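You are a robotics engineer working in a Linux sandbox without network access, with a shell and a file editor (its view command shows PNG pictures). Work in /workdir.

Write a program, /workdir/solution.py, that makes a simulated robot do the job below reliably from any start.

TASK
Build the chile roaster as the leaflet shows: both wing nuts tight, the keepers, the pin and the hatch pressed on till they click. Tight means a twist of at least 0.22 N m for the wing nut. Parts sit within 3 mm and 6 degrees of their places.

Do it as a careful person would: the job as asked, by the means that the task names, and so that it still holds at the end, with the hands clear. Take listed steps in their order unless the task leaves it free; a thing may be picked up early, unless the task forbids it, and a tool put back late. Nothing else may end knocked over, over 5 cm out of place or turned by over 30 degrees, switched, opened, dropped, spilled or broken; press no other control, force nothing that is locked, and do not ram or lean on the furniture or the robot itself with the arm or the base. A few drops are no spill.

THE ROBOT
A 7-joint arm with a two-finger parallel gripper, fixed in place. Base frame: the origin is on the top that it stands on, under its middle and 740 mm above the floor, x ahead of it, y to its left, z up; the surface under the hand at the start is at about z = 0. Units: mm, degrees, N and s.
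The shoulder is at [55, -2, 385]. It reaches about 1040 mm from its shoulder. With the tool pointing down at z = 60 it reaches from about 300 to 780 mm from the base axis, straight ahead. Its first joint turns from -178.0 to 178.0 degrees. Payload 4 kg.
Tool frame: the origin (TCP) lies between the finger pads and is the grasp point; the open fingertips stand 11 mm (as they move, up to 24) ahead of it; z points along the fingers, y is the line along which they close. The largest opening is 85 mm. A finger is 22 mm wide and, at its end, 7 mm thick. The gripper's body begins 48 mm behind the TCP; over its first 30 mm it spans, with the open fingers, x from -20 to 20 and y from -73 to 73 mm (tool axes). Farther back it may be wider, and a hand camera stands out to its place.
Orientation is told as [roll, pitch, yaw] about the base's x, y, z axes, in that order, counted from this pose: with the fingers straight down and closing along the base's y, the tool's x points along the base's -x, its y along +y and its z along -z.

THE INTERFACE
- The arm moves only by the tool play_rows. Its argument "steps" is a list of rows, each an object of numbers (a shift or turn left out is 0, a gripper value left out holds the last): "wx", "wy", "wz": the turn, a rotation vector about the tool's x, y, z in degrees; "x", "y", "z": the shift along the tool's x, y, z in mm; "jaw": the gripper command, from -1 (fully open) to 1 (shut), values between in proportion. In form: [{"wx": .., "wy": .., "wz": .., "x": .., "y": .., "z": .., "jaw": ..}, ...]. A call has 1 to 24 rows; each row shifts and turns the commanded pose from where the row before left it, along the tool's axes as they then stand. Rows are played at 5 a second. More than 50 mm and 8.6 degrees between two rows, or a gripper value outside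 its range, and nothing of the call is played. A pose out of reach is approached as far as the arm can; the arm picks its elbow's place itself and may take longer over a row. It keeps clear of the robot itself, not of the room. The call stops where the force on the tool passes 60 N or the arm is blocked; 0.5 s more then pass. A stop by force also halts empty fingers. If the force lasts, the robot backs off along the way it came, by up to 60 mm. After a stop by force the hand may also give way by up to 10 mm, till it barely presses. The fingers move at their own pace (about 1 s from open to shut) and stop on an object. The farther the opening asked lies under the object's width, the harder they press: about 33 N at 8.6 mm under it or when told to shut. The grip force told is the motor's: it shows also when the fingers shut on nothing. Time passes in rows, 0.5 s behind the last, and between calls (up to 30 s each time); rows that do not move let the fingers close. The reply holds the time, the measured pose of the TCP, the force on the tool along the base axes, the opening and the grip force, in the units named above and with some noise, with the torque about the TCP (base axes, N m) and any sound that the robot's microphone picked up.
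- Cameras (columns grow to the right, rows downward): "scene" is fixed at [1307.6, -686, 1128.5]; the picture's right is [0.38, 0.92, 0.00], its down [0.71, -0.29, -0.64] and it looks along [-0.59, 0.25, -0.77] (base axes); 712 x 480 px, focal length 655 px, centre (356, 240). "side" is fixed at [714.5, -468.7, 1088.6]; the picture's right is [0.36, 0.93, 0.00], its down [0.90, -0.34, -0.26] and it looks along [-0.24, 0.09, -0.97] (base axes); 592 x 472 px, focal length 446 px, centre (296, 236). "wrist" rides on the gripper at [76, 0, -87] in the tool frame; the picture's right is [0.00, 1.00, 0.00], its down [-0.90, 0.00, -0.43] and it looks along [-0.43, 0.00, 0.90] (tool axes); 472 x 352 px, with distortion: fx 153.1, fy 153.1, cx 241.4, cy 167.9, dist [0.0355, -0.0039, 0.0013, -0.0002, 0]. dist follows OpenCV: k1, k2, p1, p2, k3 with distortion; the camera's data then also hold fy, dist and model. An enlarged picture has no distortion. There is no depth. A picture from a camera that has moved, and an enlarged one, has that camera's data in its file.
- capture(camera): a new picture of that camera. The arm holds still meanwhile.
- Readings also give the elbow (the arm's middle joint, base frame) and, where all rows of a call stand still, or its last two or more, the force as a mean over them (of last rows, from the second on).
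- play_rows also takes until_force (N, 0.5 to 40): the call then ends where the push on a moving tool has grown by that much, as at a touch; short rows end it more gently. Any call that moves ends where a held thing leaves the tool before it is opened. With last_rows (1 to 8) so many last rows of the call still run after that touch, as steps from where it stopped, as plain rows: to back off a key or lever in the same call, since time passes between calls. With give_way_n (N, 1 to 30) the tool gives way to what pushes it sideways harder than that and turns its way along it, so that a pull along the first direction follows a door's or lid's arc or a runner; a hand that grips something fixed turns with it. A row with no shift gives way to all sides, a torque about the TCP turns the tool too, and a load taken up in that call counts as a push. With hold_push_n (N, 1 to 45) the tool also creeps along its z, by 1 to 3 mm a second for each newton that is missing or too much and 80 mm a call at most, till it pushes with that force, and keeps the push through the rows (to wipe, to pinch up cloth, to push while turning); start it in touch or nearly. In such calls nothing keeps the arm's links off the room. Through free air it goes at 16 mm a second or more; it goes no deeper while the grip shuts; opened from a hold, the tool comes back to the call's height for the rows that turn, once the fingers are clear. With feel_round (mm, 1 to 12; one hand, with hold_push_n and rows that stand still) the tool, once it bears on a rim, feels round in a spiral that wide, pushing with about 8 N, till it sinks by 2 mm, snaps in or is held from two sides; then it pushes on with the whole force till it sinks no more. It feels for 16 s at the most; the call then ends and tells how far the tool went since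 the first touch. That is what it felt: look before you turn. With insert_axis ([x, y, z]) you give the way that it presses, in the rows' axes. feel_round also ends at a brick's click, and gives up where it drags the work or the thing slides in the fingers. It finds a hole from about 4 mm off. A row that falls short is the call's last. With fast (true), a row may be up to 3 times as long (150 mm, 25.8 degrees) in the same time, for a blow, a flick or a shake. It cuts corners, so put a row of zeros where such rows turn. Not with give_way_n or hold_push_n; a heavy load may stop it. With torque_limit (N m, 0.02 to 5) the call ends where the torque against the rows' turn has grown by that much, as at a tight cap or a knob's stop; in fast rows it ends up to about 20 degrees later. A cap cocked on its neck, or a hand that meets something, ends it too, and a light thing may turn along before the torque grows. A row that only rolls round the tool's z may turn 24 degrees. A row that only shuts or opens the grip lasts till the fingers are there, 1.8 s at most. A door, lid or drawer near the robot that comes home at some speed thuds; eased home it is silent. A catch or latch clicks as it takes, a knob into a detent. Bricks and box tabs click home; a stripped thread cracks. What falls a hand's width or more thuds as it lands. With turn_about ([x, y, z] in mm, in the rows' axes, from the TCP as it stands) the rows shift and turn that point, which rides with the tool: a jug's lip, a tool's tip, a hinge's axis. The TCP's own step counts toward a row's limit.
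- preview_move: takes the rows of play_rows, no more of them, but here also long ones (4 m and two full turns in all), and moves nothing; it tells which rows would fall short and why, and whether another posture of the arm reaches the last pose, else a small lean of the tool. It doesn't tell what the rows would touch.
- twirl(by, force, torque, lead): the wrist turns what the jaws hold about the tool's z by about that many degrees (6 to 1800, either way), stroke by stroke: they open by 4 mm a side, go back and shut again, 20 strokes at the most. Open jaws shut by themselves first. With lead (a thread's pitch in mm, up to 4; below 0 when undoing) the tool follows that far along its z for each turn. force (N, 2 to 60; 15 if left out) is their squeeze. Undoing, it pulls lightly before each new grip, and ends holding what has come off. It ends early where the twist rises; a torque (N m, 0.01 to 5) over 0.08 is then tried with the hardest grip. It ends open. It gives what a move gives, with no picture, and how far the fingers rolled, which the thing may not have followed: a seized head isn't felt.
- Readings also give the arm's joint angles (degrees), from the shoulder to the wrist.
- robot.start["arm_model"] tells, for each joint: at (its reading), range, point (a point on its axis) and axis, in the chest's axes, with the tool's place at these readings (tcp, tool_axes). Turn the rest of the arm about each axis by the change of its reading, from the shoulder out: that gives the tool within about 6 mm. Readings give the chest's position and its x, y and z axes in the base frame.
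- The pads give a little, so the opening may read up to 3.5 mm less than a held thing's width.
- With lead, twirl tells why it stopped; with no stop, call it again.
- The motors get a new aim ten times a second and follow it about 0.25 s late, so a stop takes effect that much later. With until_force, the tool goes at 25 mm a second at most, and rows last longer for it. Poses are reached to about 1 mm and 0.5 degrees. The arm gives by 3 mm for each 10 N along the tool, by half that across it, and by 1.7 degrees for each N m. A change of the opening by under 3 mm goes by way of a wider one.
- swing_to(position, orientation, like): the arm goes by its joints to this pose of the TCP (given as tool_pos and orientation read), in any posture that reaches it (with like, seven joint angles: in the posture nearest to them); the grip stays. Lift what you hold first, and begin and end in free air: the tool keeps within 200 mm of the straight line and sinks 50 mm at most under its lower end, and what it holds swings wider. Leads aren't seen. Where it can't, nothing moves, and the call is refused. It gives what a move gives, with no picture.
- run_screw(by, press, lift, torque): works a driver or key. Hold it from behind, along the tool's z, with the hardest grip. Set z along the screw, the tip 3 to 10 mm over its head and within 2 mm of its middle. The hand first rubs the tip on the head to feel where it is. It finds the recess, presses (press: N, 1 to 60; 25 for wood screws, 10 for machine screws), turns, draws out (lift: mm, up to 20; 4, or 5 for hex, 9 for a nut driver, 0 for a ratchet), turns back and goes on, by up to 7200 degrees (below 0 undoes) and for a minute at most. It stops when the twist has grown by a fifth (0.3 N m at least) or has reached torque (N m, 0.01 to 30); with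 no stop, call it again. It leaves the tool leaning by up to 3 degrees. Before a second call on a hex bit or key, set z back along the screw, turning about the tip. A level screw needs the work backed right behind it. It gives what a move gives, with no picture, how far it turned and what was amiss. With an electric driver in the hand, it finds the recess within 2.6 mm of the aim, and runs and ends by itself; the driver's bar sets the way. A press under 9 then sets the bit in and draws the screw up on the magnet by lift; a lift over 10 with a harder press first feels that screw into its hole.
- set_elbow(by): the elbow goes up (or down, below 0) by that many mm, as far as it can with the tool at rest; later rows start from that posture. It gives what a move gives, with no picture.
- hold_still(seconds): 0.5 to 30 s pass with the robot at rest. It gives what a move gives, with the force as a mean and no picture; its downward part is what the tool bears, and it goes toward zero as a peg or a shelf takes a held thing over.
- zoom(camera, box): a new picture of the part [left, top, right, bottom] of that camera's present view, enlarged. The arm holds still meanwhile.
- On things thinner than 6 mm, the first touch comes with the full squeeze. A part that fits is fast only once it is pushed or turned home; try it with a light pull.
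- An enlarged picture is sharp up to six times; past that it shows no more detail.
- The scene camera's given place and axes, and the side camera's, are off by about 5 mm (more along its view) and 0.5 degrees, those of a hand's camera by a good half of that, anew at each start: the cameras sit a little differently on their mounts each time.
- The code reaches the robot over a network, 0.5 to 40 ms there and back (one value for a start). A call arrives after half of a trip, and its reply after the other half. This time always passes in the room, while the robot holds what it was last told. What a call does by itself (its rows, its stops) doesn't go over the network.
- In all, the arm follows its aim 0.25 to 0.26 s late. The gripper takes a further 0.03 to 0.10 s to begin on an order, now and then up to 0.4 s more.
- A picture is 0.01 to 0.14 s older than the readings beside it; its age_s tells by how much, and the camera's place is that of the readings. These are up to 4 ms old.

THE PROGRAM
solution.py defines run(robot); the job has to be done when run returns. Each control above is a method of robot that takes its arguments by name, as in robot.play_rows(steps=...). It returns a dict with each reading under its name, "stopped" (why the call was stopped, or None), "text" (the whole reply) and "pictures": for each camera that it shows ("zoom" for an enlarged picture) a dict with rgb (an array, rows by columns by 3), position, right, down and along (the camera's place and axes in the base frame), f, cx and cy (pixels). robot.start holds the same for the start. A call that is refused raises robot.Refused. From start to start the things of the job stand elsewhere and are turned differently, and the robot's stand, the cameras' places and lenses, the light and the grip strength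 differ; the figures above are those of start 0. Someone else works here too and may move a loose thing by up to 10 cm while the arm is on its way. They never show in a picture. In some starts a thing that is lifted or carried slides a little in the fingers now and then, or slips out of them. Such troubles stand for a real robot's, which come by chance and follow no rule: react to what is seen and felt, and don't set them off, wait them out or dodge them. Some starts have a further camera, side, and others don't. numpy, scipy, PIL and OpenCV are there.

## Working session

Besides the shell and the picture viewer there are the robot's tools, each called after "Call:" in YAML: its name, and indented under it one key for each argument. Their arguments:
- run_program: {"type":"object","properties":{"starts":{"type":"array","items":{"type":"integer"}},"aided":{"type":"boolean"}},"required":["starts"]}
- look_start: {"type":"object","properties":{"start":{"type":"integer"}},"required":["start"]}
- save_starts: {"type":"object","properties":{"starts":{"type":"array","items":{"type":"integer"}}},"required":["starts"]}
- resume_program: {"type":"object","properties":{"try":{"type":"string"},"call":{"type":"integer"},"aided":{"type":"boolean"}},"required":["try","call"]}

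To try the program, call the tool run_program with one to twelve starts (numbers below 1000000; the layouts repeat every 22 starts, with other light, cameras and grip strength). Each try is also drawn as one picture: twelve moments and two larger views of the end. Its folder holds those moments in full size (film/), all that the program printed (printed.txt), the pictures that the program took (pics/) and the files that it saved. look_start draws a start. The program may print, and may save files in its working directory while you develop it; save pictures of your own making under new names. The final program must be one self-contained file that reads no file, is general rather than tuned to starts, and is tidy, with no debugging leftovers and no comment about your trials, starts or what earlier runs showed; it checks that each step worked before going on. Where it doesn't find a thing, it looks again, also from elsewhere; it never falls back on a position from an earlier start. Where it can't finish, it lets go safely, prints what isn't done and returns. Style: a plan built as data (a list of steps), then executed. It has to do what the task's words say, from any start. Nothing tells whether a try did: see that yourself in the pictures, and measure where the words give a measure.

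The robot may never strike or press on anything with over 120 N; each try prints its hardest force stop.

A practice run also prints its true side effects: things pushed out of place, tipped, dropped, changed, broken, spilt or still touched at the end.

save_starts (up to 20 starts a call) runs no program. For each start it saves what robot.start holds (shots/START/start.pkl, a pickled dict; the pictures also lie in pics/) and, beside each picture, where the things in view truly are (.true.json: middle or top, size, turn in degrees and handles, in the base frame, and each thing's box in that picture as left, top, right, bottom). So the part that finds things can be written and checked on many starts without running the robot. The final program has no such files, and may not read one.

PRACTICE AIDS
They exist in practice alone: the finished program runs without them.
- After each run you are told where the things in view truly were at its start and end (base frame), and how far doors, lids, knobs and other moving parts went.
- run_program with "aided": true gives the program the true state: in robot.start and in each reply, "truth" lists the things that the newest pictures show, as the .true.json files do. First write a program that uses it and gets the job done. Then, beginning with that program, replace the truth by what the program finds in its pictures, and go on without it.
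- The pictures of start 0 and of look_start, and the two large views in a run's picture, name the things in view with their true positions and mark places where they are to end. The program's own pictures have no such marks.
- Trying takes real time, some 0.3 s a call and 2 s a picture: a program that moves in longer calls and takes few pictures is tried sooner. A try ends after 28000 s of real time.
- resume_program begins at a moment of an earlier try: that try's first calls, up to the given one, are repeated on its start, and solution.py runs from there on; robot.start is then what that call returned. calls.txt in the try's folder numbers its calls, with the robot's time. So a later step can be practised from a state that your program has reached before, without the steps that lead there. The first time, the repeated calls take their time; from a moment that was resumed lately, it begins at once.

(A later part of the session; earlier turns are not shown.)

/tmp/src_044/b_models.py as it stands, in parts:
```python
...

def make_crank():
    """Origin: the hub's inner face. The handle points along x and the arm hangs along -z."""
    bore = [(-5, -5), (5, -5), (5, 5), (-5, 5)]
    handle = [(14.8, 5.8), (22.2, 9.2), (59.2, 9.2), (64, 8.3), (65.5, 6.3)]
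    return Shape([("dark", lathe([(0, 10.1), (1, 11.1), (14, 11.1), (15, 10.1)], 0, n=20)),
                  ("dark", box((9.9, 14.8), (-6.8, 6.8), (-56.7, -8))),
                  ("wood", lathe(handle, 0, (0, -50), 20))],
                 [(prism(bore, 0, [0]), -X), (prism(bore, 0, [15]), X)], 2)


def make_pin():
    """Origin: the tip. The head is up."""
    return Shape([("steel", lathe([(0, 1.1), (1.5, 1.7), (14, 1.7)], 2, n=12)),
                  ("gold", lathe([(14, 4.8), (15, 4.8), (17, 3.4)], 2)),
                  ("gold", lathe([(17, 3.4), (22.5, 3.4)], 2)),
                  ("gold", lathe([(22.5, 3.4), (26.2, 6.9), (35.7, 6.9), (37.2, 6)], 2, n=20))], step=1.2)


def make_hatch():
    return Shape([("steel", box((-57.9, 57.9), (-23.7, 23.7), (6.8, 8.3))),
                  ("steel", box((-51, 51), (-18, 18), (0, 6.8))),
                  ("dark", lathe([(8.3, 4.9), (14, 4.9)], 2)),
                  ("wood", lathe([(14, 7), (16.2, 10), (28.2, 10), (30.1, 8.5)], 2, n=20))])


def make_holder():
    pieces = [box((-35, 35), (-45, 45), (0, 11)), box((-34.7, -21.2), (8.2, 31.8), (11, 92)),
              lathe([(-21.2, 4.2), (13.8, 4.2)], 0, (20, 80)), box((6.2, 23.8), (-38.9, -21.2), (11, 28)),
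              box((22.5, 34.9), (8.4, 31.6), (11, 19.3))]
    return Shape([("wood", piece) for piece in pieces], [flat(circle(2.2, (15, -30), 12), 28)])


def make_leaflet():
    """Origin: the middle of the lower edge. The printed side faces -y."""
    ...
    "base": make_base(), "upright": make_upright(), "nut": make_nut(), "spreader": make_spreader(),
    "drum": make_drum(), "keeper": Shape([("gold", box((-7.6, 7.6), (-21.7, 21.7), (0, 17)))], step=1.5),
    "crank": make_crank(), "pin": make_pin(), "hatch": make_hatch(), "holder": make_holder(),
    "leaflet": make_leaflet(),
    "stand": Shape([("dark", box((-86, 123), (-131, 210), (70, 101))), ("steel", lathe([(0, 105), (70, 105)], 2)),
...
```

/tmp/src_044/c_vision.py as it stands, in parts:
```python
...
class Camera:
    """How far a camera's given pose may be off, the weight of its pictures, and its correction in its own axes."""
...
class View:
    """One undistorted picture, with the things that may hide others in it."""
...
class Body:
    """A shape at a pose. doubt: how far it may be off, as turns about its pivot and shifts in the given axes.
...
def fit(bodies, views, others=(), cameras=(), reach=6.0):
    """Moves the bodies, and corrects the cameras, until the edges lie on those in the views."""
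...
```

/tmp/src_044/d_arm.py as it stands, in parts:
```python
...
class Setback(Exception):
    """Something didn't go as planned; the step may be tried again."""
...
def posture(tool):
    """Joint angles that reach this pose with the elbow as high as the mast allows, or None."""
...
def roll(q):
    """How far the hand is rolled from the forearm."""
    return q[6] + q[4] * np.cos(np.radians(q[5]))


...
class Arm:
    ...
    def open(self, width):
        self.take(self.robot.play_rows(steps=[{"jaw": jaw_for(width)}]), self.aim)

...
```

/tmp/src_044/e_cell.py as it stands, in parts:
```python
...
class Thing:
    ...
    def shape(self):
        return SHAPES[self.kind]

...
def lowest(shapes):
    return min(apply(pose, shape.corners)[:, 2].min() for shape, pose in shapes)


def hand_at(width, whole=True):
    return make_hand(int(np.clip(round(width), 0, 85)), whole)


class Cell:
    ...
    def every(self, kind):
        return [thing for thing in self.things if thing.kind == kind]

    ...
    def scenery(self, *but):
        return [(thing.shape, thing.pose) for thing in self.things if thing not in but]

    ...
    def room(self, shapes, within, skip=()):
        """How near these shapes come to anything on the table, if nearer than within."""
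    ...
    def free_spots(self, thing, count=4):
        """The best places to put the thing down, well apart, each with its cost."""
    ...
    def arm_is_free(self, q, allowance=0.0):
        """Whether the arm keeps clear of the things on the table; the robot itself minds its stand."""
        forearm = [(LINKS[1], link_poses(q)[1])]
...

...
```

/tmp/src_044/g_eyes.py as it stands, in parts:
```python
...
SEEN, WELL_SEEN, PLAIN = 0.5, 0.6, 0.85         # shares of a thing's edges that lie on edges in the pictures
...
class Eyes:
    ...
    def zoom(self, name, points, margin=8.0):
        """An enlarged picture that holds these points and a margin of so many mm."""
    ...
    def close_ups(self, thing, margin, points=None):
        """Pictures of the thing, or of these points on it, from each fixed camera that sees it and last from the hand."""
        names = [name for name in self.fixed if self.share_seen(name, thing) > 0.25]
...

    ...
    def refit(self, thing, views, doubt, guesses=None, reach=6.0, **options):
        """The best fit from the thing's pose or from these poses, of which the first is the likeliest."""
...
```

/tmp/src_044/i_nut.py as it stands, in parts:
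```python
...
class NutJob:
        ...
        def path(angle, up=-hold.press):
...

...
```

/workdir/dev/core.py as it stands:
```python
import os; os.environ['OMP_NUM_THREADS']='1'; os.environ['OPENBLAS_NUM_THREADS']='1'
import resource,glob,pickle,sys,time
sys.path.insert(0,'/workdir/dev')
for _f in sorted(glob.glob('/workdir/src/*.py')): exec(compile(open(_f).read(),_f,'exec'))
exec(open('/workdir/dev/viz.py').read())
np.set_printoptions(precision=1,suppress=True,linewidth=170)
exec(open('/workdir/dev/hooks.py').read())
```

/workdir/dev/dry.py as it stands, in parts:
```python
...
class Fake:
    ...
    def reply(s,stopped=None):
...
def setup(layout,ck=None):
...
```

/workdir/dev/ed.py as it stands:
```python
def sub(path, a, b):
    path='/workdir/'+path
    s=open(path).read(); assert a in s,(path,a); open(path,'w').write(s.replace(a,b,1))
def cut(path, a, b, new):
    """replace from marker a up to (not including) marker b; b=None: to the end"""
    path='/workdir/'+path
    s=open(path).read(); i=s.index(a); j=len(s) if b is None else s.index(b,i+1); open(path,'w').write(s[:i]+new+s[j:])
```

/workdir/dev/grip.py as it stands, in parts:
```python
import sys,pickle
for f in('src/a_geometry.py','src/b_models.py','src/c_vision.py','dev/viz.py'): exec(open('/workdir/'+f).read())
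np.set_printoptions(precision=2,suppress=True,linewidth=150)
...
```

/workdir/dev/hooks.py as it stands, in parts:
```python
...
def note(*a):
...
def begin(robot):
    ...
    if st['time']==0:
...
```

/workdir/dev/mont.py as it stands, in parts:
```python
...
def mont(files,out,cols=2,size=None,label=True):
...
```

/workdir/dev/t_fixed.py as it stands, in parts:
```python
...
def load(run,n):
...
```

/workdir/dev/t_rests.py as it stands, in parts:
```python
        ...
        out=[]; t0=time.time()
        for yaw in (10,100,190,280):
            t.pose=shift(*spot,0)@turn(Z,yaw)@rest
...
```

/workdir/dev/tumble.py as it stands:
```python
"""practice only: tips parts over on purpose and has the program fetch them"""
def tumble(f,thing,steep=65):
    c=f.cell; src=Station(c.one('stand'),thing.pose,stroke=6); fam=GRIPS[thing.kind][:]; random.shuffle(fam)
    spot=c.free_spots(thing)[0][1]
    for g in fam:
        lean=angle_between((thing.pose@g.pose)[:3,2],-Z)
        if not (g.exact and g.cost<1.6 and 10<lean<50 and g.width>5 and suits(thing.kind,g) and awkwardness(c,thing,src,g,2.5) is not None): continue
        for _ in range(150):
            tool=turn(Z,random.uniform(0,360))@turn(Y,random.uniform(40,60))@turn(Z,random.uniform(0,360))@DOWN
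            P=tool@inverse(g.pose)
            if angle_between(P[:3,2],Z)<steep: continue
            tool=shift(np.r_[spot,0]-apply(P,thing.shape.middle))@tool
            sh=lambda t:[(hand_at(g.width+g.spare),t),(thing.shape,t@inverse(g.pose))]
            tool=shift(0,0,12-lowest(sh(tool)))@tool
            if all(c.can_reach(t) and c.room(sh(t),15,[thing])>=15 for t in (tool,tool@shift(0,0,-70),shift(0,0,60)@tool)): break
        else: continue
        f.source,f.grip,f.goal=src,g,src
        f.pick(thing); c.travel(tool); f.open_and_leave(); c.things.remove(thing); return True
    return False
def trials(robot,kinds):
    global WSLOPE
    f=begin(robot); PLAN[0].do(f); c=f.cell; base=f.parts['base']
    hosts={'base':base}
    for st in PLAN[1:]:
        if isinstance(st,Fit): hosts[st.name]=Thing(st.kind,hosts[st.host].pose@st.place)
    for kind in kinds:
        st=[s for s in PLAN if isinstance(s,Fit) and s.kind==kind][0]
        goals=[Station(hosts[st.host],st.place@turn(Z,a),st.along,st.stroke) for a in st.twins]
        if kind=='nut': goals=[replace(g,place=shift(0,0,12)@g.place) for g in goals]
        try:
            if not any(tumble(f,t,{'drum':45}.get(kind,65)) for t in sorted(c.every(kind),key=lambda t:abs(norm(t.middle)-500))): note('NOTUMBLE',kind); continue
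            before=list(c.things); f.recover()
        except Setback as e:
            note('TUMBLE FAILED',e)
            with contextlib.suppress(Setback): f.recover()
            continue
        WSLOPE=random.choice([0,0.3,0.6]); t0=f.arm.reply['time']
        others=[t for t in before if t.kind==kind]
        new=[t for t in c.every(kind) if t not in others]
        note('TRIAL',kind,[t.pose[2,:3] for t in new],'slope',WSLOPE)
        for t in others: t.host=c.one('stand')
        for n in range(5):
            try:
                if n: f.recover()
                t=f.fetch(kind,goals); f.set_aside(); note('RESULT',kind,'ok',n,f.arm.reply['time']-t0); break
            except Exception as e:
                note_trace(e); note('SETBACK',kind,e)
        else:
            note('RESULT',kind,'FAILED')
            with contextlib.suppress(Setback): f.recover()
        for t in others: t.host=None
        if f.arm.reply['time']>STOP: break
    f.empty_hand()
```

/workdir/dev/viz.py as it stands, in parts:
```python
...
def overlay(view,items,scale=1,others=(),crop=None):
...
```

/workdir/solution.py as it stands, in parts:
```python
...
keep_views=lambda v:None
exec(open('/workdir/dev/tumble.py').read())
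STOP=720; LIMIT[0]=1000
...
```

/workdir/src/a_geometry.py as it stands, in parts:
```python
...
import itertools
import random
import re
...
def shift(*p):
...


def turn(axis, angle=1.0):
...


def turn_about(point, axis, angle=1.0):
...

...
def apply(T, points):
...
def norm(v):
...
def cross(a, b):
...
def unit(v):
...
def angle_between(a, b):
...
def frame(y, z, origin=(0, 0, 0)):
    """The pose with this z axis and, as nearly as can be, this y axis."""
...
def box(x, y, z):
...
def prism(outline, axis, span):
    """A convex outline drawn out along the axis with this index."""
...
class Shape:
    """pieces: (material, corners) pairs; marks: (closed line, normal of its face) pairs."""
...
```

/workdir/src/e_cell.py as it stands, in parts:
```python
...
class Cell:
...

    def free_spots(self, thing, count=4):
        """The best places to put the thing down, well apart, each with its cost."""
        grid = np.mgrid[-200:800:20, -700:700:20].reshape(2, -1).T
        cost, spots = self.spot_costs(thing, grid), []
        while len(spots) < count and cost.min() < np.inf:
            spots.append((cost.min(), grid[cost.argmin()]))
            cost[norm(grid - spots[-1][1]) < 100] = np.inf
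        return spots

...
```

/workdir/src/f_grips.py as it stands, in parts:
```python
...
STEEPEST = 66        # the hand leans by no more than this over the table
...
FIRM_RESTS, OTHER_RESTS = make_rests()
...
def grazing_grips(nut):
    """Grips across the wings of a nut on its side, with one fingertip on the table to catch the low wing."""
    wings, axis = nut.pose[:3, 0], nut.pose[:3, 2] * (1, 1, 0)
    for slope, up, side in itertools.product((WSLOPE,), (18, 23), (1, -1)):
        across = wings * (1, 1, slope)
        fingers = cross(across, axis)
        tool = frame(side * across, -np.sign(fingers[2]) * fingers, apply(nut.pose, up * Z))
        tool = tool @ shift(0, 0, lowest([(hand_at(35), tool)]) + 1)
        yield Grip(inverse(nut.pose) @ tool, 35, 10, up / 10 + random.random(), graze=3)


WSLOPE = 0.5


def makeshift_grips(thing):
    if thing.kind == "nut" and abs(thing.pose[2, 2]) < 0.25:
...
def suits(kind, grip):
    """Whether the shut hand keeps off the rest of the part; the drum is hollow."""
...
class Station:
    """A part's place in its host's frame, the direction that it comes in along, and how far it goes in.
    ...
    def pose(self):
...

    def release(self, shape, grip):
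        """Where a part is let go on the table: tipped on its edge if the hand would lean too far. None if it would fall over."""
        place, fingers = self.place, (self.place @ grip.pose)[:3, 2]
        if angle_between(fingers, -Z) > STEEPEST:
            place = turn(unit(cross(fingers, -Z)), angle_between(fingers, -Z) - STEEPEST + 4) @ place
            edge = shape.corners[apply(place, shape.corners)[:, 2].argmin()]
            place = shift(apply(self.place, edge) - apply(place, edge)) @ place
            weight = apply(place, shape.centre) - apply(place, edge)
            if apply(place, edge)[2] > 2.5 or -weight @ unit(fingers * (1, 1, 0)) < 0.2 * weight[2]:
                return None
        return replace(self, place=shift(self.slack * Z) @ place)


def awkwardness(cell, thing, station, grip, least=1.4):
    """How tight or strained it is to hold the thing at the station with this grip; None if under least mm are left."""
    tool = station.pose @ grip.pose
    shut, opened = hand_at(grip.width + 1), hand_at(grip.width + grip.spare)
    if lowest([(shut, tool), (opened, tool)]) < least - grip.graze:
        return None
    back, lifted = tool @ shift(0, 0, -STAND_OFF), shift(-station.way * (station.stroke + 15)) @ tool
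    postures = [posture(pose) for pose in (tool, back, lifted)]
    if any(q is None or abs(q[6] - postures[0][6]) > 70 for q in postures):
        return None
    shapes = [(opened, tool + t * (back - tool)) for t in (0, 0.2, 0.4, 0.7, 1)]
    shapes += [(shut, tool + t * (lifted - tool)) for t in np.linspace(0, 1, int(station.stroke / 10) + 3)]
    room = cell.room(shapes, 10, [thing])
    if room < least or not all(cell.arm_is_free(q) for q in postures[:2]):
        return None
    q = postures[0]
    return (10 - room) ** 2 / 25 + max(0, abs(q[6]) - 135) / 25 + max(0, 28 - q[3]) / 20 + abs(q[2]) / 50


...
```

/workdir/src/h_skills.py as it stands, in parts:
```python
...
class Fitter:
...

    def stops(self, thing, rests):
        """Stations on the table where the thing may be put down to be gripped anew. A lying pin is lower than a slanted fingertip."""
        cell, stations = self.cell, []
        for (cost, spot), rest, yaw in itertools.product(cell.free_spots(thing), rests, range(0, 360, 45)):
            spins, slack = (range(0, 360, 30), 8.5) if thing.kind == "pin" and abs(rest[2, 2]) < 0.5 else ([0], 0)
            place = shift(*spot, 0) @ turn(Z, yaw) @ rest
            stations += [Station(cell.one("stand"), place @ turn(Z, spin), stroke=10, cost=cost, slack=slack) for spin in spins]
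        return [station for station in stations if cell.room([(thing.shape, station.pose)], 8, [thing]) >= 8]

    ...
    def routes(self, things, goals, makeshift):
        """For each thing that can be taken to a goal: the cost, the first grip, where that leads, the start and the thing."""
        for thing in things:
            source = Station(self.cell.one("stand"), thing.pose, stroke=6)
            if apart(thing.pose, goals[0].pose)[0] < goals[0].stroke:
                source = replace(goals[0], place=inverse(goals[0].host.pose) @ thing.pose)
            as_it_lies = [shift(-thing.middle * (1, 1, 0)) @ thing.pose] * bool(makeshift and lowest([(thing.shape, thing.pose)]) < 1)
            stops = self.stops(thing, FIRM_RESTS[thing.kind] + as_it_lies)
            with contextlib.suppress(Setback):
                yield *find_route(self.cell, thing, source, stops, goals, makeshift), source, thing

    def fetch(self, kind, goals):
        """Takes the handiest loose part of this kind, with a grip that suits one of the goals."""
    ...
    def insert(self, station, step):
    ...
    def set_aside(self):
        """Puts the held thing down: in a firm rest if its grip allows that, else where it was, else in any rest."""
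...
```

```bash
cd /workdir; cat > /tmp/e5.py <<'EOF'
import sys; sys.path.insert(0,'dev')
from ed import *
G='src/f_grips.py'; H='src/h_skills.py'
cut(G,'    def release(self, shape, grip):','def awkwardness','''    def release(self, shape, grip):
        """Where a part is let go on the table: tipped on its edge if the hand would lean too far. None if it would fall over."""
        place, fingers = self.place, (self.place @ grip.pose)[:3, 2]
        tip = angle_between(fingers, -Z) - STEEPEST + 3
        if tip > 3:
            corners, centre = apply(place, shape.corners), apply(place, shape.centre)
            plumb = centre[:2] + unit(fingers[:2]) * centre[2] * np.tan(np.radians(tip + 7))
            if cv2.pointPolygonTest(cv2.convexHull(np.float32(corners[corners[:, 2] < 1.5, :2])), plumb.tolist(), False) < 0:
                return None
            tipped = turn(unit(cross(fingers, -Z)), tip)
            edge = corners[apply(tipped, corners)[:, 2].argmin()]
            place = shift(*edge[:2], 0) @ tipped @ shift(-edge) @ place
        return replace(self, place=shift(self.slack * Z) @ place)


''')
EOF
python /tmp/e5.py; cat > dev/t_nutside.py <<'EOF'
import sys; A=sys.argv[1:]; sys.argv=['x']
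exec(open('/workdir/dev/dry.py').read().split("if __name__")[0])
LOG[0]=open('/dev/null','w')
print({k:SHAPES[k].centre for k in ('nut','upright','keeper','crank','pin','hatch','spreader')})
r,f=setup(5); c=f.cell; t=c.every('nut')[0]
for WSLOPE in (0,0.3):
  for yaw in (0,90,200):
    t.pose=shift(274,187,0)@turn(Z,yaw)@OTHER_RESTS['nut'][0]
    src=Station(c.one('stand'),t.pose,stroke=6); stops=f.stops(t,FIRM_RESTS['nut'])
    for g in grazing_grips(t):
        rel=[s.release(t.shape,g) for s in stops]
        print(WSLOPE,yaw,g.pose[:3,3],suits('nut',g),round(gap(hand_at(36),g.pose,t.shape,ORIGIN,1),2),awkwardness(c,t,src,g),posture(t.pose@g.pose),sum(x is not None for x in rel),sum(x is not None and awkwardness(c,t,x,g) is not None for x in rel))
EOF
python dev/t_nutside.py
```

```text
{'nut': array([-0. , -0. ,  8.8]), 'upright': array([-21.1,   0. ,  30.1]), 'keeper': array([0. , 0. , 8.5]), 'crank': array([ 30.1,  -0. , -34. ]), 'pin': array([-0. , -0. , 27.2]), 'hatch': array([ 0. , -0. ,  6.7]), 'spreader': array([ 0. ,  0. , 12.2])}
0 0 [ -4.6 -14.   17.7] True 0.46 7.968802630198445e-18 [ 41.9  52.2  -0.  135.5   0.   -7.7  29.7] 32 2
0 0 [ -4.6 -14.   17.7] True 0.46 0.610725023397713 [  41.9   52.2   -0.   135.5    0.    -7.7 -150.3] 32 0
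0 0 [ -4.6 -14.1  22.7] True 0.46 9.755182569207988e-18 [ 42.3  52.1  -0.  134.7   0.   -6.8  29.2] 32 2
0 0 [ -4.6 -14.1  22.7] True 0.46 0.6302563834182774 [  42.3   52.1   -0.   134.7    0.    -6.8 -150.8] 32 0
0 90 [ -4.6 -14.   17.7] True 0.46 2.2498459030121545e-17 [ 42.4  52.5  -0.  137.2   0.   -9.7 119.2] 32 2
0 90 [ -4.6 -14.   17.7] True 0.46 2.2498459030121545e-17 [ 42.4  52.5  -0.  137.2   0.   -9.7 -60.8] 32 0
0 90 [ -4.6 -14.1  22.7] True 0.46 3.395125619056802e-17 [ 43.3  52.6  -0.  137.7   0.  -10.2 118.3] 32 2
0 90 [ -4.6 -14.1  22.7] True 0.46 3.395125619056802e-17 [ 43.3  52.6  -0.  137.7   0.  -10.2 -61.7] 32 0
0 200 [ -4.6 -14.   17.7] True 0.46 2.483170773776449e-17 [  40.    52.5    0.   137.4    0.    -9.9 -128.4] 32 2
0 200 [ -4.6 -14.   17.7] True 0.46 2.483170773776449e-17 [ 40.   52.5   0.  137.4   0.   -9.9  51.6] 32 0
0 200 [ -4.6 -14.1  22.7] True 0.46 4.0707617201479816e-18 [  39.2   52.6   -0.   137.9    0.   -10.6 -127.6] 32 2
0 200 [ -4.6 -14.1  22.7] True 0.46 4.0707617201479816e-18 [ 39.2  52.6  -0.  137.9   0.  -10.6  52.4] 32 0
0.3 0 [ -3.7 -16.6  17.6] True 0.16 None [  36.7   51.7    0.   132.5 -102.1    4.6  137.1] 32 0
0.3 0 [ -3.7 -16.6  17.6] True 0.16 None [  36.7   51.7    0.   132.5 -102.1    4.6  -42.9] 32 0
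0.3 0 [ -3.7 -16.7  22.6] True 0.16 None [ 37.3  51.7  -0.  131.7 -92.8   4.6 127.3] 32 0
0.3 0 [ -3.7 -16.7  22.6] True 0.16 None [ 37.3  51.7  -0.  131.7 -92.8   4.6 -52.7] 32 0
0.3 90 [ -3.7 -16.6  17.6] True 0.16 2.323096843701914e-16 [ 45.3  51.7  -0.  132.2  67.8   2.7  48.5] 32 0
0.3 90 [ -3.7 -16.6  17.6] True 0.16 2.323096843701914e-16 [  45.3   51.7   -0.   132.2   67.8    2.7 -131.5] 32 0
0.3 90 [ -3.7 -16.7  22.6] True 0.16 6.881069299774058e-17 [ 46.1  51.7  -0.  132.6  75.4   2.5  39.9] 32 0
0.3 90 [ -3.7 -16.7  22.6] True 0.16 0.20203632391255047 [  46.1   51.7   -0.   132.6   75.4    2.5 -140.1] 32 0
0.3 200 [ -3.7 -16.6  17.6] True 0.16 None [  44.4   53.5   -0.   141.7  -11.2  -19.7 -122.1] 32 0
0.3 200 [ -3.7 -16.6  17.6] True 0.16 None [ 44.4  53.5  -0.  141.7 -11.2 -19.7  57.9] 32 0
0.3 200 [ -3.7 -16.7  22.6] True 0.16 None [  43.6   53.7   -0.   142.3  -10.6  -20.5 -121.9] 32 0
0.3 200 [ -3.7 -16.7  22.6] True 0.16 None [ 43.6  53.7  -0.  142.3 -10.6 -20.5  58.1] 32 0
```

```bash
cd /workdir; python - <<'EOF'
import sys; sys.path.insert(0,'dev')
from ed import *
sub('src/f_grips.py','abs(q[6] - postures[0][6]) > 70','abs(roll(q) - roll(postures[0])) > 70')
EOF
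cat > dev/t_nutside2.py <<'EOF'
import sys; A=sys.argv[1:]; sys.argv=['x']
exec(open('/workdir/dev/dry.py').read().split("if __name__")[0])
LOG[0]=open('/dev/null','w')
for L in (5,14,0):
  r,f=setup(L); c=f.cell; t=c.every('nut')[0]; WSLOPE=0.3
  t.pose=shift(*t.pose[:2,3],0)@OTHER_RESTS['nut'][0]
  g=[g for g in grazing_grips(t) if g.pose[2,0]>0][0]
  for cost,spot in c.free_spots(t,7):
    s=''
    for yaw in range(0,360,10):
        st=Station(c.one('stand'),shift(*spot,0)@turn(Z,yaw)@FIRM_RESTS['nut'][0],stroke=10).release(t.shape,g)
        tool=st.pose@g.pose; back=tool@shift(0,0,-70); q=posture(tool); qb=posture(back)
        sh=[(hand_at(45),tool),(hand_at(45),back)]
        s+='L' if lowest(sh)<1.4 else 'p' if q is None else 'b' if qb is None else 'r' if c.room(sh,10,[t])<1.4 else 'a' if not (c.arm_is_free(q) and c.arm_is_free(qb)) else '#' if awkwardness(c,t,st,g) is not None else '?'
    print(L,spot,round(cost,1),s)
EOF
python dev/t_nutside2.py
```

```text
5 [280 220] 1.4 prrbpppppppppppppppppppppbrrrppppppp
5 [480 180] 2.1 ppprrrrbppppppppppbrrrrpppr?#bppprrr
5 [620 240] 2.3 rrrrbppppppppppppppppp#rr?prr##arrrp
5 [200 420] 2.4 ppra#ppprr##bppppppppppbpppppppbbbpp
5 [120 360] 2.7 pppprrbppppprr?ppppppppppppppppppppp
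5 [480 280] 2.7 ppprrrrbppppppppppppbrrrrppprrbbbbrr
5 [580 340] 2.8 prrrapppppppppppppppppprr#rp#rrrrarr
14 [360 240] 1.3 rrbppprr##bpppppppbr##apppprrbpppppp
14 [220 380] 1.3 pprrrpppr#rrbbpppppppbbppppppppbbppp
14 [500 200] 2.2 pprrrrbbpppppppppppb####ppp?rbbbbrrr
14 [560 280] 2.5 prrrrbpppppppppppppppbr###pbrrrrrrrb
14 [140 440] 3.0 ppprrbppprrrrbpppppppppppppppppppppp
14 [120 340] 3.2 pppprrbppppppppppppppppppppppppppppp
14 [640 340] 3.2 raaapppppppppppppppppppp#rrr####arrr
0 [ 560 -120] 0.1 ##bpppppppppppppbrrrrpprrrbbb##bpp##
0 [ 440 -160] 1.8 r##bbpppppppbbrrrpppprrrppppp###pppr
0 [660 -80] 1.8 rbppppppppppppppppbrrrrprrra####prrr
0 [ 260 -340] 2.4 bbppppppbb##?pppp#a?ppppppr#bppp##rr
0 [480 -60] 2.5 prrrbbppppppppbrrrrpppprrbppppbr?ppp
0 [ 660 -240] 2.6 pppppppppppppppppprrrrbrrrr###b####p
0 [ 520 -380] 3.1 pppppppppppppppbr#rrp###rrrrrprrrrbp
```

```bash
cd /workdir; for r in 137 141 147 168 139; do echo $r $(grep "fit[0-9]* keeper" runs/045_start$r/log.txt | grep -v "d \[-\?0 -\?0 -\?0\] r" | awk '{print $1":"$2":"$13}'); done; F=""; for r in 137 141 147 168; do for n in $(grep "fit[0-9]* keeper" runs/045_start$r/log.txt | grep -v "d \[-\?0 -\?0 -\?0\] r" | awk '{print substr($2,4)}'); do F="$F runs/045_start$r/fit$(printf %03d $n).jpg"; done; done; python dev/mont.py /tmp/m.png 6 310 232 $F > /dev/null
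```

```text
137 171:fit18:1 205:fit30:1 221:fit31:1 508:fit113:1 550:fit125:1 567:fit126:0.99
141 511:fit68:1 559:fit81:1 576:fit82:1
147 176:fit19:1 207:fit32:1 226:fit33:1 510:fit80:0.98 560:fit93:1 587:fit94:1
168 303:fit77:1 352:fit90:1 376:fit91:1
139 540:fit126:0.99
```

View /tmp/m.png

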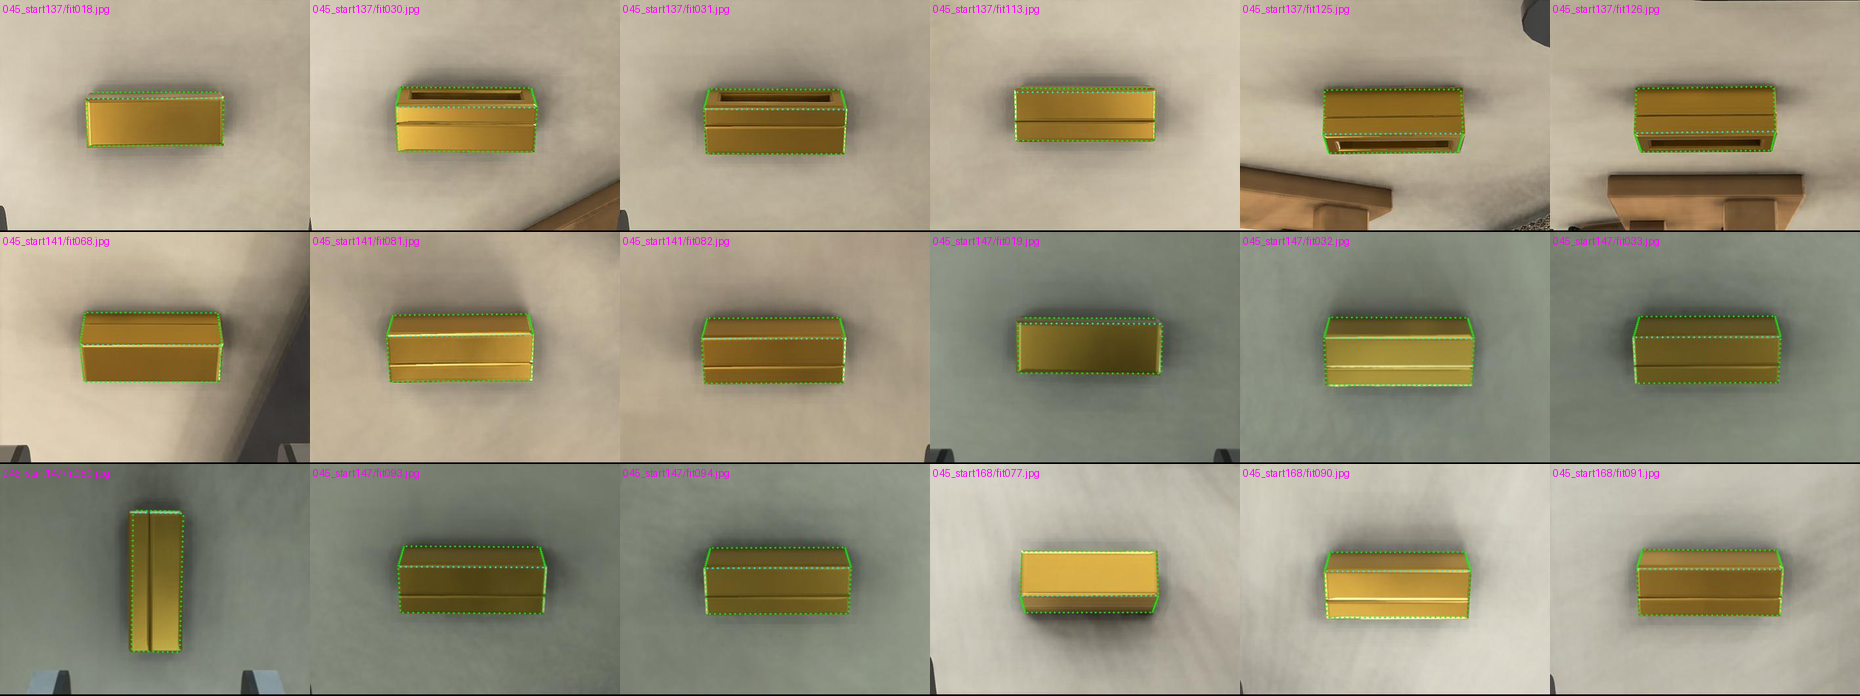

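```bash
cd /workdir; sed -n 60,182p src/c_vision.py; grep -n "def overlay" -A22 dev/viz.py; ls runs/045_start137/pics | sed -n 1,6p; python - <<'EOF'
import json,glob
f=sorted(glob.glob('/workdir/runs/045_start137/pics/*zoom.json'))[60]; print(f,json.load(open(f)))
EOF
```

```text
        """The shape's visible edge samples: points and directions in its own frame."""
        P, D = shape.edges[:2]
        i, rim = shape.facing(apply(inverse(pose), self.pose[:3, 3]))
        i = i[self.contains(self.project(apply(pose, P[i]))[0])]
        i = evenly(i, min(most, len(i)))
        i = i[self.unblocked(apply(pose, P[i]), [(shape, pose), *others])]
        return P[i], D[i], rim[i]

    def normals(self, points, directions):
        """Pixels and depths of edge samples, with their unit normals in the picture."""
        pixels, depth = self.project(points)
        along = unit(self.project(points + 0.1 * directions)[0] - pixels)
        return pixels, depth, np.c_[-along[:, 1], along[:, 0]]

    def steps(self, pixels, normals, reach, keep=5):
        """Offsets and strengths of the clearest changes of colour along each normal."""
        stride = max(1.0, reach / 24)
        offsets = np.arange(-int(reach / stride) - 2, int(reach / stride) + 3) * stride
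        low, high = np.maximum([pixels.min(0) - reach - 8, pixels.max(0) + reach + 8], 0).astype(int)
        image = np.sqrt(self.rgb[low[1]:high[1], low[0]:high[0]].astype(np.float32) + 12)
        image, line = cv2.GaussianBlur(image, (0, 0), 0.6 * stride), 0
        for side in (-2.0, -1.0, 0.0, 1.0, 2.0):
            start = pixels - low + side * np.c_[normals[:, 1], -normals[:, 0]]
            grid = (start[:, None] + offsets[:, None] * normals[:, None]).astype(np.float32)
            line = line + cv2.remap(image, grid, None, cv2.INTER_LINEAR, borderMode=cv2.BORDER_REPLICATE) / 5
        slope = norm(line[:, 2:] - line[:, :-2])
        before, here, after = slope[:, :-2], slope[:, 1:-1], slope[:, 2:]
        strength = np.where((here > before) & (here >= after), here - 0.7 * np.median(slope, 1)[:, None], 0)
        place = offsets[2:-2] + stride * (after - before) / np.maximum(4 * here - 2 * before - 2 * after, 1e-6)
        best = np.argsort(-strength, 1)[:, :keep]
        return np.take_along_axis(place, best, 1), np.maximum(np.take_along_axis(strength, best, 1), 0)


@dataclass(eq=False)
class Body:
    """A shape at a pose. doubt: how far it may be off, as turns about its pivot and shifts in the given axes.

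    riders are further (shape, pose in the body's frame) pairs that go along with it.
    """
    shape: Shape
    pose: np.ndarray
    doubt: tuple = (0.01, 0.01, 10, 10, 10, 0.01)
    axes: np.ndarray = field(default_factory=lambda: np.eye(3))
    riders: tuple = ()
    pivot: np.ndarray = None
    support: float = 0.0
    samples: int = 0

    @property
    def centre(self):
        return apply(self.pose, self.shape.middle if self.pivot is None else self.pivot)

    @property
    def parts(self):
        return [(self.shape, self.pose), *((shape, self.pose @ pose) for shape, pose in self.riders)]


def match(view, body, others, reach):
    """Pairs the body's visible edge samples with candidate edges in the picture."""
    parts, lines = body.parts, []
    for i, (shape, pose) in enumerate(parts):
        P, D, rim = view.outline(shape, pose, [*others, *parts[:i], *parts[i + 1:]])
        lines.append((apply(pose, P), D @ pose[:3, :3].T, rim))
    points, directions, rim = (np.concatenate(column) for column in zip(*lines))
    if len(points) < 6:
        return None
    P, (pixels, depth, normals) = apply(inverse(body.pose), points), view.normals(points, directions)
    offsets, strength = view.steps(pixels, normals, max(4.0, reach * view.f / depth.mean()))
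    trust = strength ** 2 / (strength ** 2 + 0.35 ** 2) * (0.4 + 0.6 * strength / (strength.max(1)[:, None] + 1e-6))
    return P, normals, np.sum(pixels * normals, 1)[:, None] + offsets, trust * np.where(rim, 1, 0.6)[:, None]


def residuals(view, body, matched, spread):
    """Each sample's miss of its edge in mm, its weight, and how the miss grows as the point moves."""
    P, normals, targets, trust = matched
    points, pose = apply(body.pose, P), view.pose
    pixels, depth = view.project(points)
    scale = depth / view.f
    misses = (np.sum(pixels * normals, 1)[:, None] - targets) * scale[:, None]
    width = np.hypot(spread, 0.7 * scale)
    odds = trust * np.exp(-0.5 * (misses / width[:, None]) ** 2)
    total = odds.sum(1)
    miss = (odds * misses).sum(1) / (total + 1e-9)
    weight = total / (total + 0.25) / width ** 2
    slant = np.sum((pixels - view.centre) * normals, 1) / view.f
    return points, miss, weight, np.c_[normals, -slant] @ pose[:3, :3].T, width


def fit(bodies, views, others=(), cameras=(), reach=6.0):
    """Moves the bodies, and corrects the cameras, until the edges lie on those in the views."""
    unknowns = [*bodies, *cameras]
    prior = 1 / np.concatenate([np.array(u.doubt, float) for u in unknowns]) ** 2
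    moved = np.zeros(len(prior))
    stages = [r for r in (reach, reach / 2, reach / 4) if r > 1.6] + [1.2, 0.8]
    for stage in stages:
        pairs = [(view, b, match(view, body, [p for o in bodies if o is not body for p in o.parts] + list(others), stage))
                 for view in views for b, body in enumerate(bodies)]
        pairs = [pair for pair in pairs if pair[2] is not None]
        for spread in np.array([0.55, 0.5, 0.42, 0.35, 0.3, 0.25]) * stage:
            H, g = np.diag(prior), prior * moved
            for view, b, matched in pairs:
                body = bodies[b]
                points, miss, weight, grow, _ = residuals(view, body, matched, spread)
                J = np.zeros((len(miss), len(prior)))
                lever = np.radians(cross(points - body.centre, grow))
                J[:, 6 * b:6 * b + 6] = np.c_[lever @ body.axes, grow @ body.axes]
                for c, camera in enumerate(cameras, len(bodies)):
                    if camera is view.camera:
                        pose = view.pose
                        lever = np.radians(cross(points - pose[:3, 3], grow))
                        J[:, 6 * c:6 * c + 6] = -np.c_[lever @ pose[:3, :3], grow @ pose[:3, :3]]
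                weight = weight * min(1, 40 / len(miss)) ** 0.5 * min(1, stage / 8) * view.camera.trust
                H, g = H + J.T @ (J * weight[:, None]), g + J.T @ (miss * weight)
            step = -np.linalg.solve(H, g)
            moved += step
            for body, (w, v) in zip(bodies, step.reshape(-1, 2, 3)):
                body.pose = shift(body.axes @ v) @ turn_about(body.centre, body.axes @ w) @ body.pose
            for camera, (w, v) in zip(cameras, step.reshape(-1, 2, 3)[len(bodies):]):
                camera.fix = camera.fix @ shift(v) @ turn(w)
    for b, body in enumerate(bodies):
        hits = [residuals(view, body, matched, 0.35) for view, k, matched in pairs if k == b]
        hits = np.concatenate([weight * width ** 2 for _, _, weight, _, width in hits] or [np.zeros(0)])
        body.samples, body.support = len(hits), np.sum(hits > 0.35) / max(len(hits), 25)
3:def overlay(view,items,scale=1,others=(),crop=None):
4-    im=cv2.resize(view.rgb,None,fx=scale,fy=scale,interpolation=cv2.INTER_CUBIC)
5-    allp=[]
6-    for k,(shape,pose) in enumerate(items):
7-        P,D,rim=view.outline(shape,pose,[o for j,o in enumerate(items) if j!=k]+list(others),most=3000)
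8-        if not len(P): continue
9-        px=(view.project(apply(pose,P))[0]+.5)*scale-.5; allp.append(px)
10-        for u,r in zip(px,rim): cv2.circle(im,tuple(np.round(u*16).astype(int)),12,(0,255,0) if r else (0,255,255),-1,cv2.LINE_AA,4)
11-    return im
000_scene.json
000_scene.png
000_side.json
000_side.png
000_wrist.json
000_wrist.png
/workdir/runs/045_start137/pics/104_zoom.json {'position': [368.9, 563.5, 1102.6], 'right': [-0.8551, -0.5184, 0.0], 'down': [-0.5072, 0.8368, -0.2063], 'along': [0.1069, -0.1764, -0.9785], 'f': 1669.3, 'cx': -254.5, 'cy': -202.9, 'age_s': 0.126}
```

```bash
cd /workdir; sed -n 1,58p src/c_vision.py | grep -n "def \|class \|self\.[a-z]* =" | head -30; cat > dev/t_keeper.py <<'EOF'
exec(open('/workdir/dev/core.py').read())
from PIL import Image
import os
def load(p):
    d=json.load(open(p[:-4]+'.json')); d['rgb']=np.array(Image.open(p).convert('RGB')); return d
if not os.path.exists('/tmp/keepers.pkl'):
    out=[]
    for run in sorted(glob.glob('runs/04[345]_start*')):
        for j in sorted(glob.glob(run+'/pics/*zoom.json')):
            d=json.load(open(j))
            if not (d['position'][2]<230 and d['f']>600): continue
            d=load(j[:-5]+'.png'); h=cv2.cvtColor(d['rgb'],cv2.COLOR_RGB2HSV); m=(h[...,0]>15)&(h[...,0]<36)&(h[...,1]>140)
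            if not(0.06<m.mean()<0.3 and m[150:200,200:270].mean()>0.8): continue
            v=View(d,Camera((0.3,0.3,0.3,3,3,4))); ys,xs=np.nonzero(m); r=v.pose[:3,:3]@np.r_[(np.array([xs.mean(),ys.mean()])-v.centre)/v.f,1]
            c=v.pose[:3,3]+r*(10-v.pose[2,3])/r[2]; bs=[]
            for yaw in range(0,180,20):
                b=Body(SHAPES['keeper'],shift(*c[:2],0)@turn(Z,yaw),ON_TABLE); fit([b],[v],[],reach=8); bs.append(b)
            b=max(bs,key=lambda b:b.support)
            if b.support>0.85: out.append((j[:-5]+'.png',b.pose))
    pickle.dump(out,open('/tmp/keepers.pkl','wb'))
K=pickle.load(open('/tmp/keepers.pkl','rb'))
seam=[(prism([(-21,6.1),(21,6.1)],0,[s*7.6]),s*X) for s in (-1,1)]
def rect(a,b): return [(-a,-b),(a,-b),(a,b),(-a,b)]
M=Shape(SHAPES['keeper'].pieces,seam+[(prism(rect(3.4,17.6),2,[0]),-Z)],1.5)
ims=[]
for p,pose in K:
    v=View(load(p),Camera((0.3,0.3,0.3,3,3,4))); bs=[]
    for a in (0,90,180,270):
        P=pose@turn_about(M.middle,Y,a); P=shift(0,0,-lowest([(M,P)]))@P
        b=Body(M,P,ON_TABLE); fit([b],[v],[],reach=3); bs.append(b)
    sc=[round(b.samples*(3*b.support-2)) for b in bs]
    print(p[5:-9],sc,[b.samples for b in bs],np.argmax(sc))
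    ims.append(overlay(v,[(M,bs[np.argmax(sc)].pose)]))
mont(ims[-24:],'/tmp/m.png',6,(310,232),False)
EOF
python dev/t_keeper.py
```

```text
9:class Camera:
16:class View:
19:    def __init__(self, picture, camera, blockers=()):
20:        self.rgb = np.ascontiguousarray(picture["rgb"], np.uint8)
21:        self.given = shift(picture["position"])
24:        self.f, self.centre = picture["f"], np.array([picture["cx"], picture["cy"]]) - 0.5
25:        self.size = np.array(self.rgb.shape[1::-1])
26:        self.camera, self.blockers = camera, list(blockers)
29:    def pose(self):
32:    def project(self, points):
38:    def lift(self, pixels, height):
45:    def contains(self, pixels, margin=3):
48:    def unblocked(self, points, others=()):
043_start132/pics/822 [173, -112, -142, -76] [182, 236, 236, 182] 0
043_start132/pics/890 [152, 14, 35, -22] [203, 203, 257, 257] 0
043_start132/pics/902 [179, 35, 11, 11] [203, 257, 257, 203] 0
043_start132/pics/907 [176, -133, -103, -73] [182, 236, 236, 182] 0
043_start133/pics/929 [152, -52, -118, -16] [182, 236, 236, 182] 0
043_start133/pics/952 [149, -19, -70, -58] [182, 182, 236, 236] 0
043_start134/pics/794 [182, -22, -94, -70] [182, 182, 236, 236] 0
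043_start134/pics/821 [105, -3, -3, -57] [108, 165, 162, 165] 0
043_start136/pics/915 [152, -94, -133, -19] [182, 236, 236, 182] 0
043_start136/pics/940 [157, -15, 49, 7] [160, 162, 214, 208] 0
043_start147/pics/865 [182, -10, -94, -118] [182, 182, 236, 236] 0
043_start147/pics/891 [182, -94, -94, 14] [182, 236, 236, 182] 0
043_start149/pics/842 [152, -151, -127, -73] [182, 236, 236, 182] 0
043_start149/pics/869 [78, -102, -33, -102] [108, 165, 162, 165] 0
044_start137/pics/817 [179, -103, -94, -73] [182, 236, 236, 182] 0
044_start139/pics/819 [182, -109, -94, -70] [182, 236, 236, 182] 0
044_start139/pics/845 [108, -120, 0, -120] [108, 165, 162, 165] 0
044_start141/pics/874 [108, -111, 0, -108] [108, 165, 162, 165] 0
044_start143/pics/1106 [182, -103, -94, -70] [182, 236, 236, 182] 0
044_start143/pics/1133 [182, -70, -94, -55] [182, 182, 236, 236] 0
044_start145/pics/888 [182, -70, -94, -112] [182, 182, 236, 236] 0
044_start145/pics/916 [158, -118, -70, -70] [182, 236, 236, 182] 0
044_start148/pics/1149 [182, -46, -94, -124] [182, 182, 236, 236] 0
044_start148/pics/1175 [182, -58, -94, -124] [182, 182, 236, 236] 0
044_start168/pics/887 [161, -79, -145, -154] [182, 182, 236, 236] 0
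045_start137/pics/127 [151, -87, 43, -44] [160, 162, 214, 208] 0
045_start137/pics/165 [122, 197, 98, -31] [182, 236, 236, 182] 1
045_start137/pics/176 [134, -61, 116, 155] [182, 182, 236, 236] 3
045_start137/pics/447 [160, 28, 79, 126] [160, 208, 214, 162] 0
045_start137/pics/486 [14, 158, 233, 56] [182, 182, 236, 236] 2
045_start137/pics/497 [-7, 155, 173, 50] [182, 182, 236, 236] 2
045_start139/pics/468 [179, -70, -115, -88] [182, 182, 236, 236] 0
045_start141/pics/370 [182, 5, -94, -145] [182, 182, 236, 236] 0
045_start141/pics/408 [14, 182, -31, -94] [182, 182, 236, 236] 1
045_start141/pics/419 [14, 182, -94, -49] [182, 182, 236, 236] 1
045_start147/pics/137 [121, -90, 49, -44] [160, 162, 214, 208] 0
045_start147/pics/174 [14, 182, -25, -94] [182, 182, 236, 236] 1
045_start147/pics/185 [14, -94, -25, 182] [182, 236, 236, 182] 3
045_start147/pics/394 [80, -23, 44, 145] [86, 145, 140, 145] 3
045_start147/pics/434 [14, 182, -94, -94] [182, 182, 236, 236] 1
045_start147/pics/447 [14, -76, -25, 182] [182, 236, 236, 182] 3
045_start168/pics/279 [182, -67, -94, -58] [182, 182, 236, 236] 0
045_start168/pics/319 [-49, 125, -121, -190] [182, 182, 236, 236] 1
045_start168/pics/332 [11, 179, -100, -88] [182, 182, 236, 236] 1
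```

```bash
cd /workdir; cat > /tmp/e6.py <<'EOF'
import sys; sys.path.insert(0,'dev')
from ed import *
G='src/f_grips.py'; H='src/h_skills.py'; E='src/g_eyes.py'; B='src/b_models.py'
sub(G,'''    for slope, up, side in itertools.product((WSLOPE,), (18, 23), (1, -1)):
        across = wings * (1, 1, slope)
        fingers = cross(across, axis)
        tool = frame(side * across, -np.sign(fingers[2]) * fingers, apply(nut.pose, up * Z))
''','''    across = wings * (1, 1, 0.3)
    fingers = cross(across, axis) * -np.sign(cross(across, axis)[2])
    for up, side in itertools.product((18, 23), (1, -1)):
        tool = frame(side * across, fingers, apply(nut.pose, up * Z))
''')
sub(G,'''WSLOPE = 0.5


''','')
sub(H,'''    def stops(self, thing, rests):''','''    def stops(self, thing, rests, spots=4, step=45):''')
sub(H,'''itertools.product(cell.free_spots(thing), rests, range(0, 360, 45))''','''itertools.product(cell.free_spots(thing, spots), rests, range(0, 360, step))''')
cut(H,'''            as_it_lies = ''','''            with contextlib.suppress(Setback):
                yield *find''','''            rests = FIRM_RESTS[thing.kind]
            if makeshift and thing.lies_flat:
                rests = [*rests, shift(-thing.middle * (1, 1, 0)) @ thing.pose]
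            stops = self.stops(thing, rests, 8, 15) if makeshift else self.stops(thing, rests)
''')
sub('src/e_cell.py','def free_spots(self, thing, count=4):','def free_spots(self, thing, count=1):')
sub(B,'''def make_crank():''','''def make_keeper(detailed=False):
    """Origin: the middle of the face with the pocket. The pocket and the seam show only from near."""
    marks = [(prism([(-21, 6.1), (21, 6.1)], 0, [s * 7.6]), s * X) for s in (-1, 1)]
    marks.append((prism([(-3.4, -17.6), (3.4, -17.6), (3.4, 17.6), (-3.4, 17.6)], 2, [0]), -Z))
    return Shape([("gold", box((-7.6, 7.6), (-21.7, 21.7), (0, 17)))], marks * detailed, 1.5)


def make_crank():''')
sub(B,'''"keeper": Shape([("gold", box((-7.6, 7.6), (-21.7, 21.7), (0, 17)))], step=1.5),
    "crank": make_crank(), "pin": make_pin(), "hatch": make_hatch(), "holder": make_holder(),
    "leaflet": make_leaflet(),''','''"keeper": make_keeper(), "crank": make_crank(), "pin": make_pin(), "hatch": make_hatch(),
    "holder": make_holder(), "leaflet": make_leaflet(),''')
cut(E,'''        if thing.lies_flat:
            body = self.refit(thing, [self.zoom''','''    def examine''','''        if thing.lies_flat:
            views = [self.zoom("wrist", thing.corners, 12)]
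            body = self.refit(thing, views, ON_TABLE, reach=8)
        if not thing.lies_flat or body.support < PLAIN:
            views = self.close_ups(thing, 12)
            body = self.refit(thing, views, (4, 4, 6, 4, 4, 1), reach=8)
        thing.pose = body.pose
        if body.support < WELL_SEEN:
            self.cell.things.remove(thing)
            raise Setback(f"the {thing.kind} isn't where it was")
        if thing.kind == "keeper":
            self.confirm_way_up(thing, views[-1])

    def confirm_way_up(self, keeper, view):
        """A keeper's outline is much the same whichever long face is up, but its seam and its pocket tell."""
        shape, bodies = make_keeper(detailed=True), []
        for angle in (0, 90, 180, 270):
            pose = keeper.pose @ turn_about(shape.middle, Y, angle)
            pose = shift(0, 0, lowest([(shape, keeper.pose)]) - lowest([(shape, pose)])) @ pose
            bodies.append(Body(shape, pose @ turn(Z, 180 * (pose[2, 0] > 0.5)), ON_TABLE))
            fit(bodies[-1:], [view], self.cell.scenery(keeper), reach=3)
        best = max(bodies, key=lambda body: body.samples * (3 * body.support - 2) + 15 * (body is bodies[0]))
        note("way up", [round(body.samples * (3 * body.support - 2)) for body in bodies])
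        if best is not bodies[0]:
            keeper.pose = best.pose
            raise Setback("the keeper lies on another face")

''')
sub('dev/tumble.py',"        WSLOPE=random.choice([0,0.3,0.6]); t0","        t0")
sub('dev/tumble.py',",'slope',WSLOPE)",")")
sub('dev/tumble.py',"    global WSLOPE\n","")
sub('dev/tumble.py',"t=f.fetch(kind,goals); f.set_aside(); note('RESULT',kind,'ok',n,f.arm.reply['time']-t0); break","t=f.fetch(kind,goals); f.set_aside(); note('RESULT',kind,'ok',n,f.arm.reply['time']-t0,t.pose[2,:3],[(x.get('tilt'),x['centre'][2]) for x in TRUTH[0] if KIND[x['name']]==kind and norm(np.array(x['centre'])-t.middle)<30]); break")
sub('dev/tumble.py',"    f=begin(robot);","    z=robot.zoom\n    def zoom(**k):\n        r=z(**k); TRUTH[0]=r.get('truth',[]); return r\n    robot.zoom=zoom\n    f=begin(robot);")
sub('dev/tumble.py',"def tumble(","TRUTH=[[]]\ndef tumble(")
sub('dev/tumble.py',"for n in range(5):","for n in range(4):")
sub('dev/t_rests.py',"for yaw in (10,100,190,280):","for yaw in (10,130,250):")
EOF
python /tmp/e6.py; sed -i 's/import random$/import random/' src/a_geometry.py; (timeout 500 python dev/t_rests.py nut upright keeper > /tmp/r1.txt 2>&1 &) ; timeout 500 python dev/t_rests.py drum crank > /tmp/r2.txt 2>&1; sleep 1; cat /tmp/r1.txt /tmp/r2.txt
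```

```text
upright [0.0, 0.0, 1.0] 0/0>0/w6 0/0>0/w6 0/0>0/w6 1s
upright [1.0, 0.0, 0.0] 45/0>0/w5 45/0>0/w5 32/30>61/w5 18s
upright [0.0, -0.97, -0.25] 6/60>45/w6 27/0>0/w6 24/45>60/w6 4s
upright [0.0, 0.97, -0.25] 24/0>0/w6 23/0>0/w6 7/45>60/w6 3s
upright [-0.91, 0.0, -0.42] m35/25>90/w34 m35/25>90/w34 34/63>33/w5 42s
nut [0.0, 0.0, 1.0] 1/0>0/w14 1/0>0/w14 1/0>0/w14 1s
nut [-0.31, -0.95, -0.02] m30/6>91/w35 m30/6>91/w35 m30/6>91/w35 24s
nut [0.31, -0.95, -0.02] m31/6>91/w35 m31/6>91/w35 m31/6>91/w35 24s
nut [0.0, -1.0, 0.0] 23/60>30/w36 m36/0>0/w36 m29/0>90/w36 51s
drum [0.0, 0.0, 1.0] 0/0>0/w13 0/0>0/w13 0/0>0/w13 2s
drum [0.0, 0.0, -1.0] m63/30>30/w16 m63/30>30/w16 41/60>60/w16 61s
drum [0.0, 0.87, 0.5] 31/30>30/w16 31/30>30/w16 2/40>20/w13 5s
drum [0.0, 0.87, -0.5] 33/30>30/w16 33/30>30/w16 33/30>30/w16 7s
drum [0.0, -0.87, 0.5] 3/40>20/w13 31/0>0/w16 3/40>20/w13 4s
drum [0.0, -0.87, -0.5] 34/30>30/w16 35/0>60/w16 33/30>30/w16 7s
crank [0.0, -1.0, 0.04] 33/30>61/w18 --99999 --99999 99s
crank [0.0, 1.0, 0.04] 32/30>61/w18 46/2>2/w15 46/2>2/w18 20s
crank [0.98, 0.0, 0.21] 5/33>45/w18 5/33>45/w22 6/33>45/w18 1s
crank [0.0, 0.0, 1.0] 1/15>15/w22 1/15>15/w22 1/15>15/w22 1s
crank [1.0, 0.0, 0.0] 10/30>60/w18 7/45>45/w18 11/30>60/w18 4s
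```

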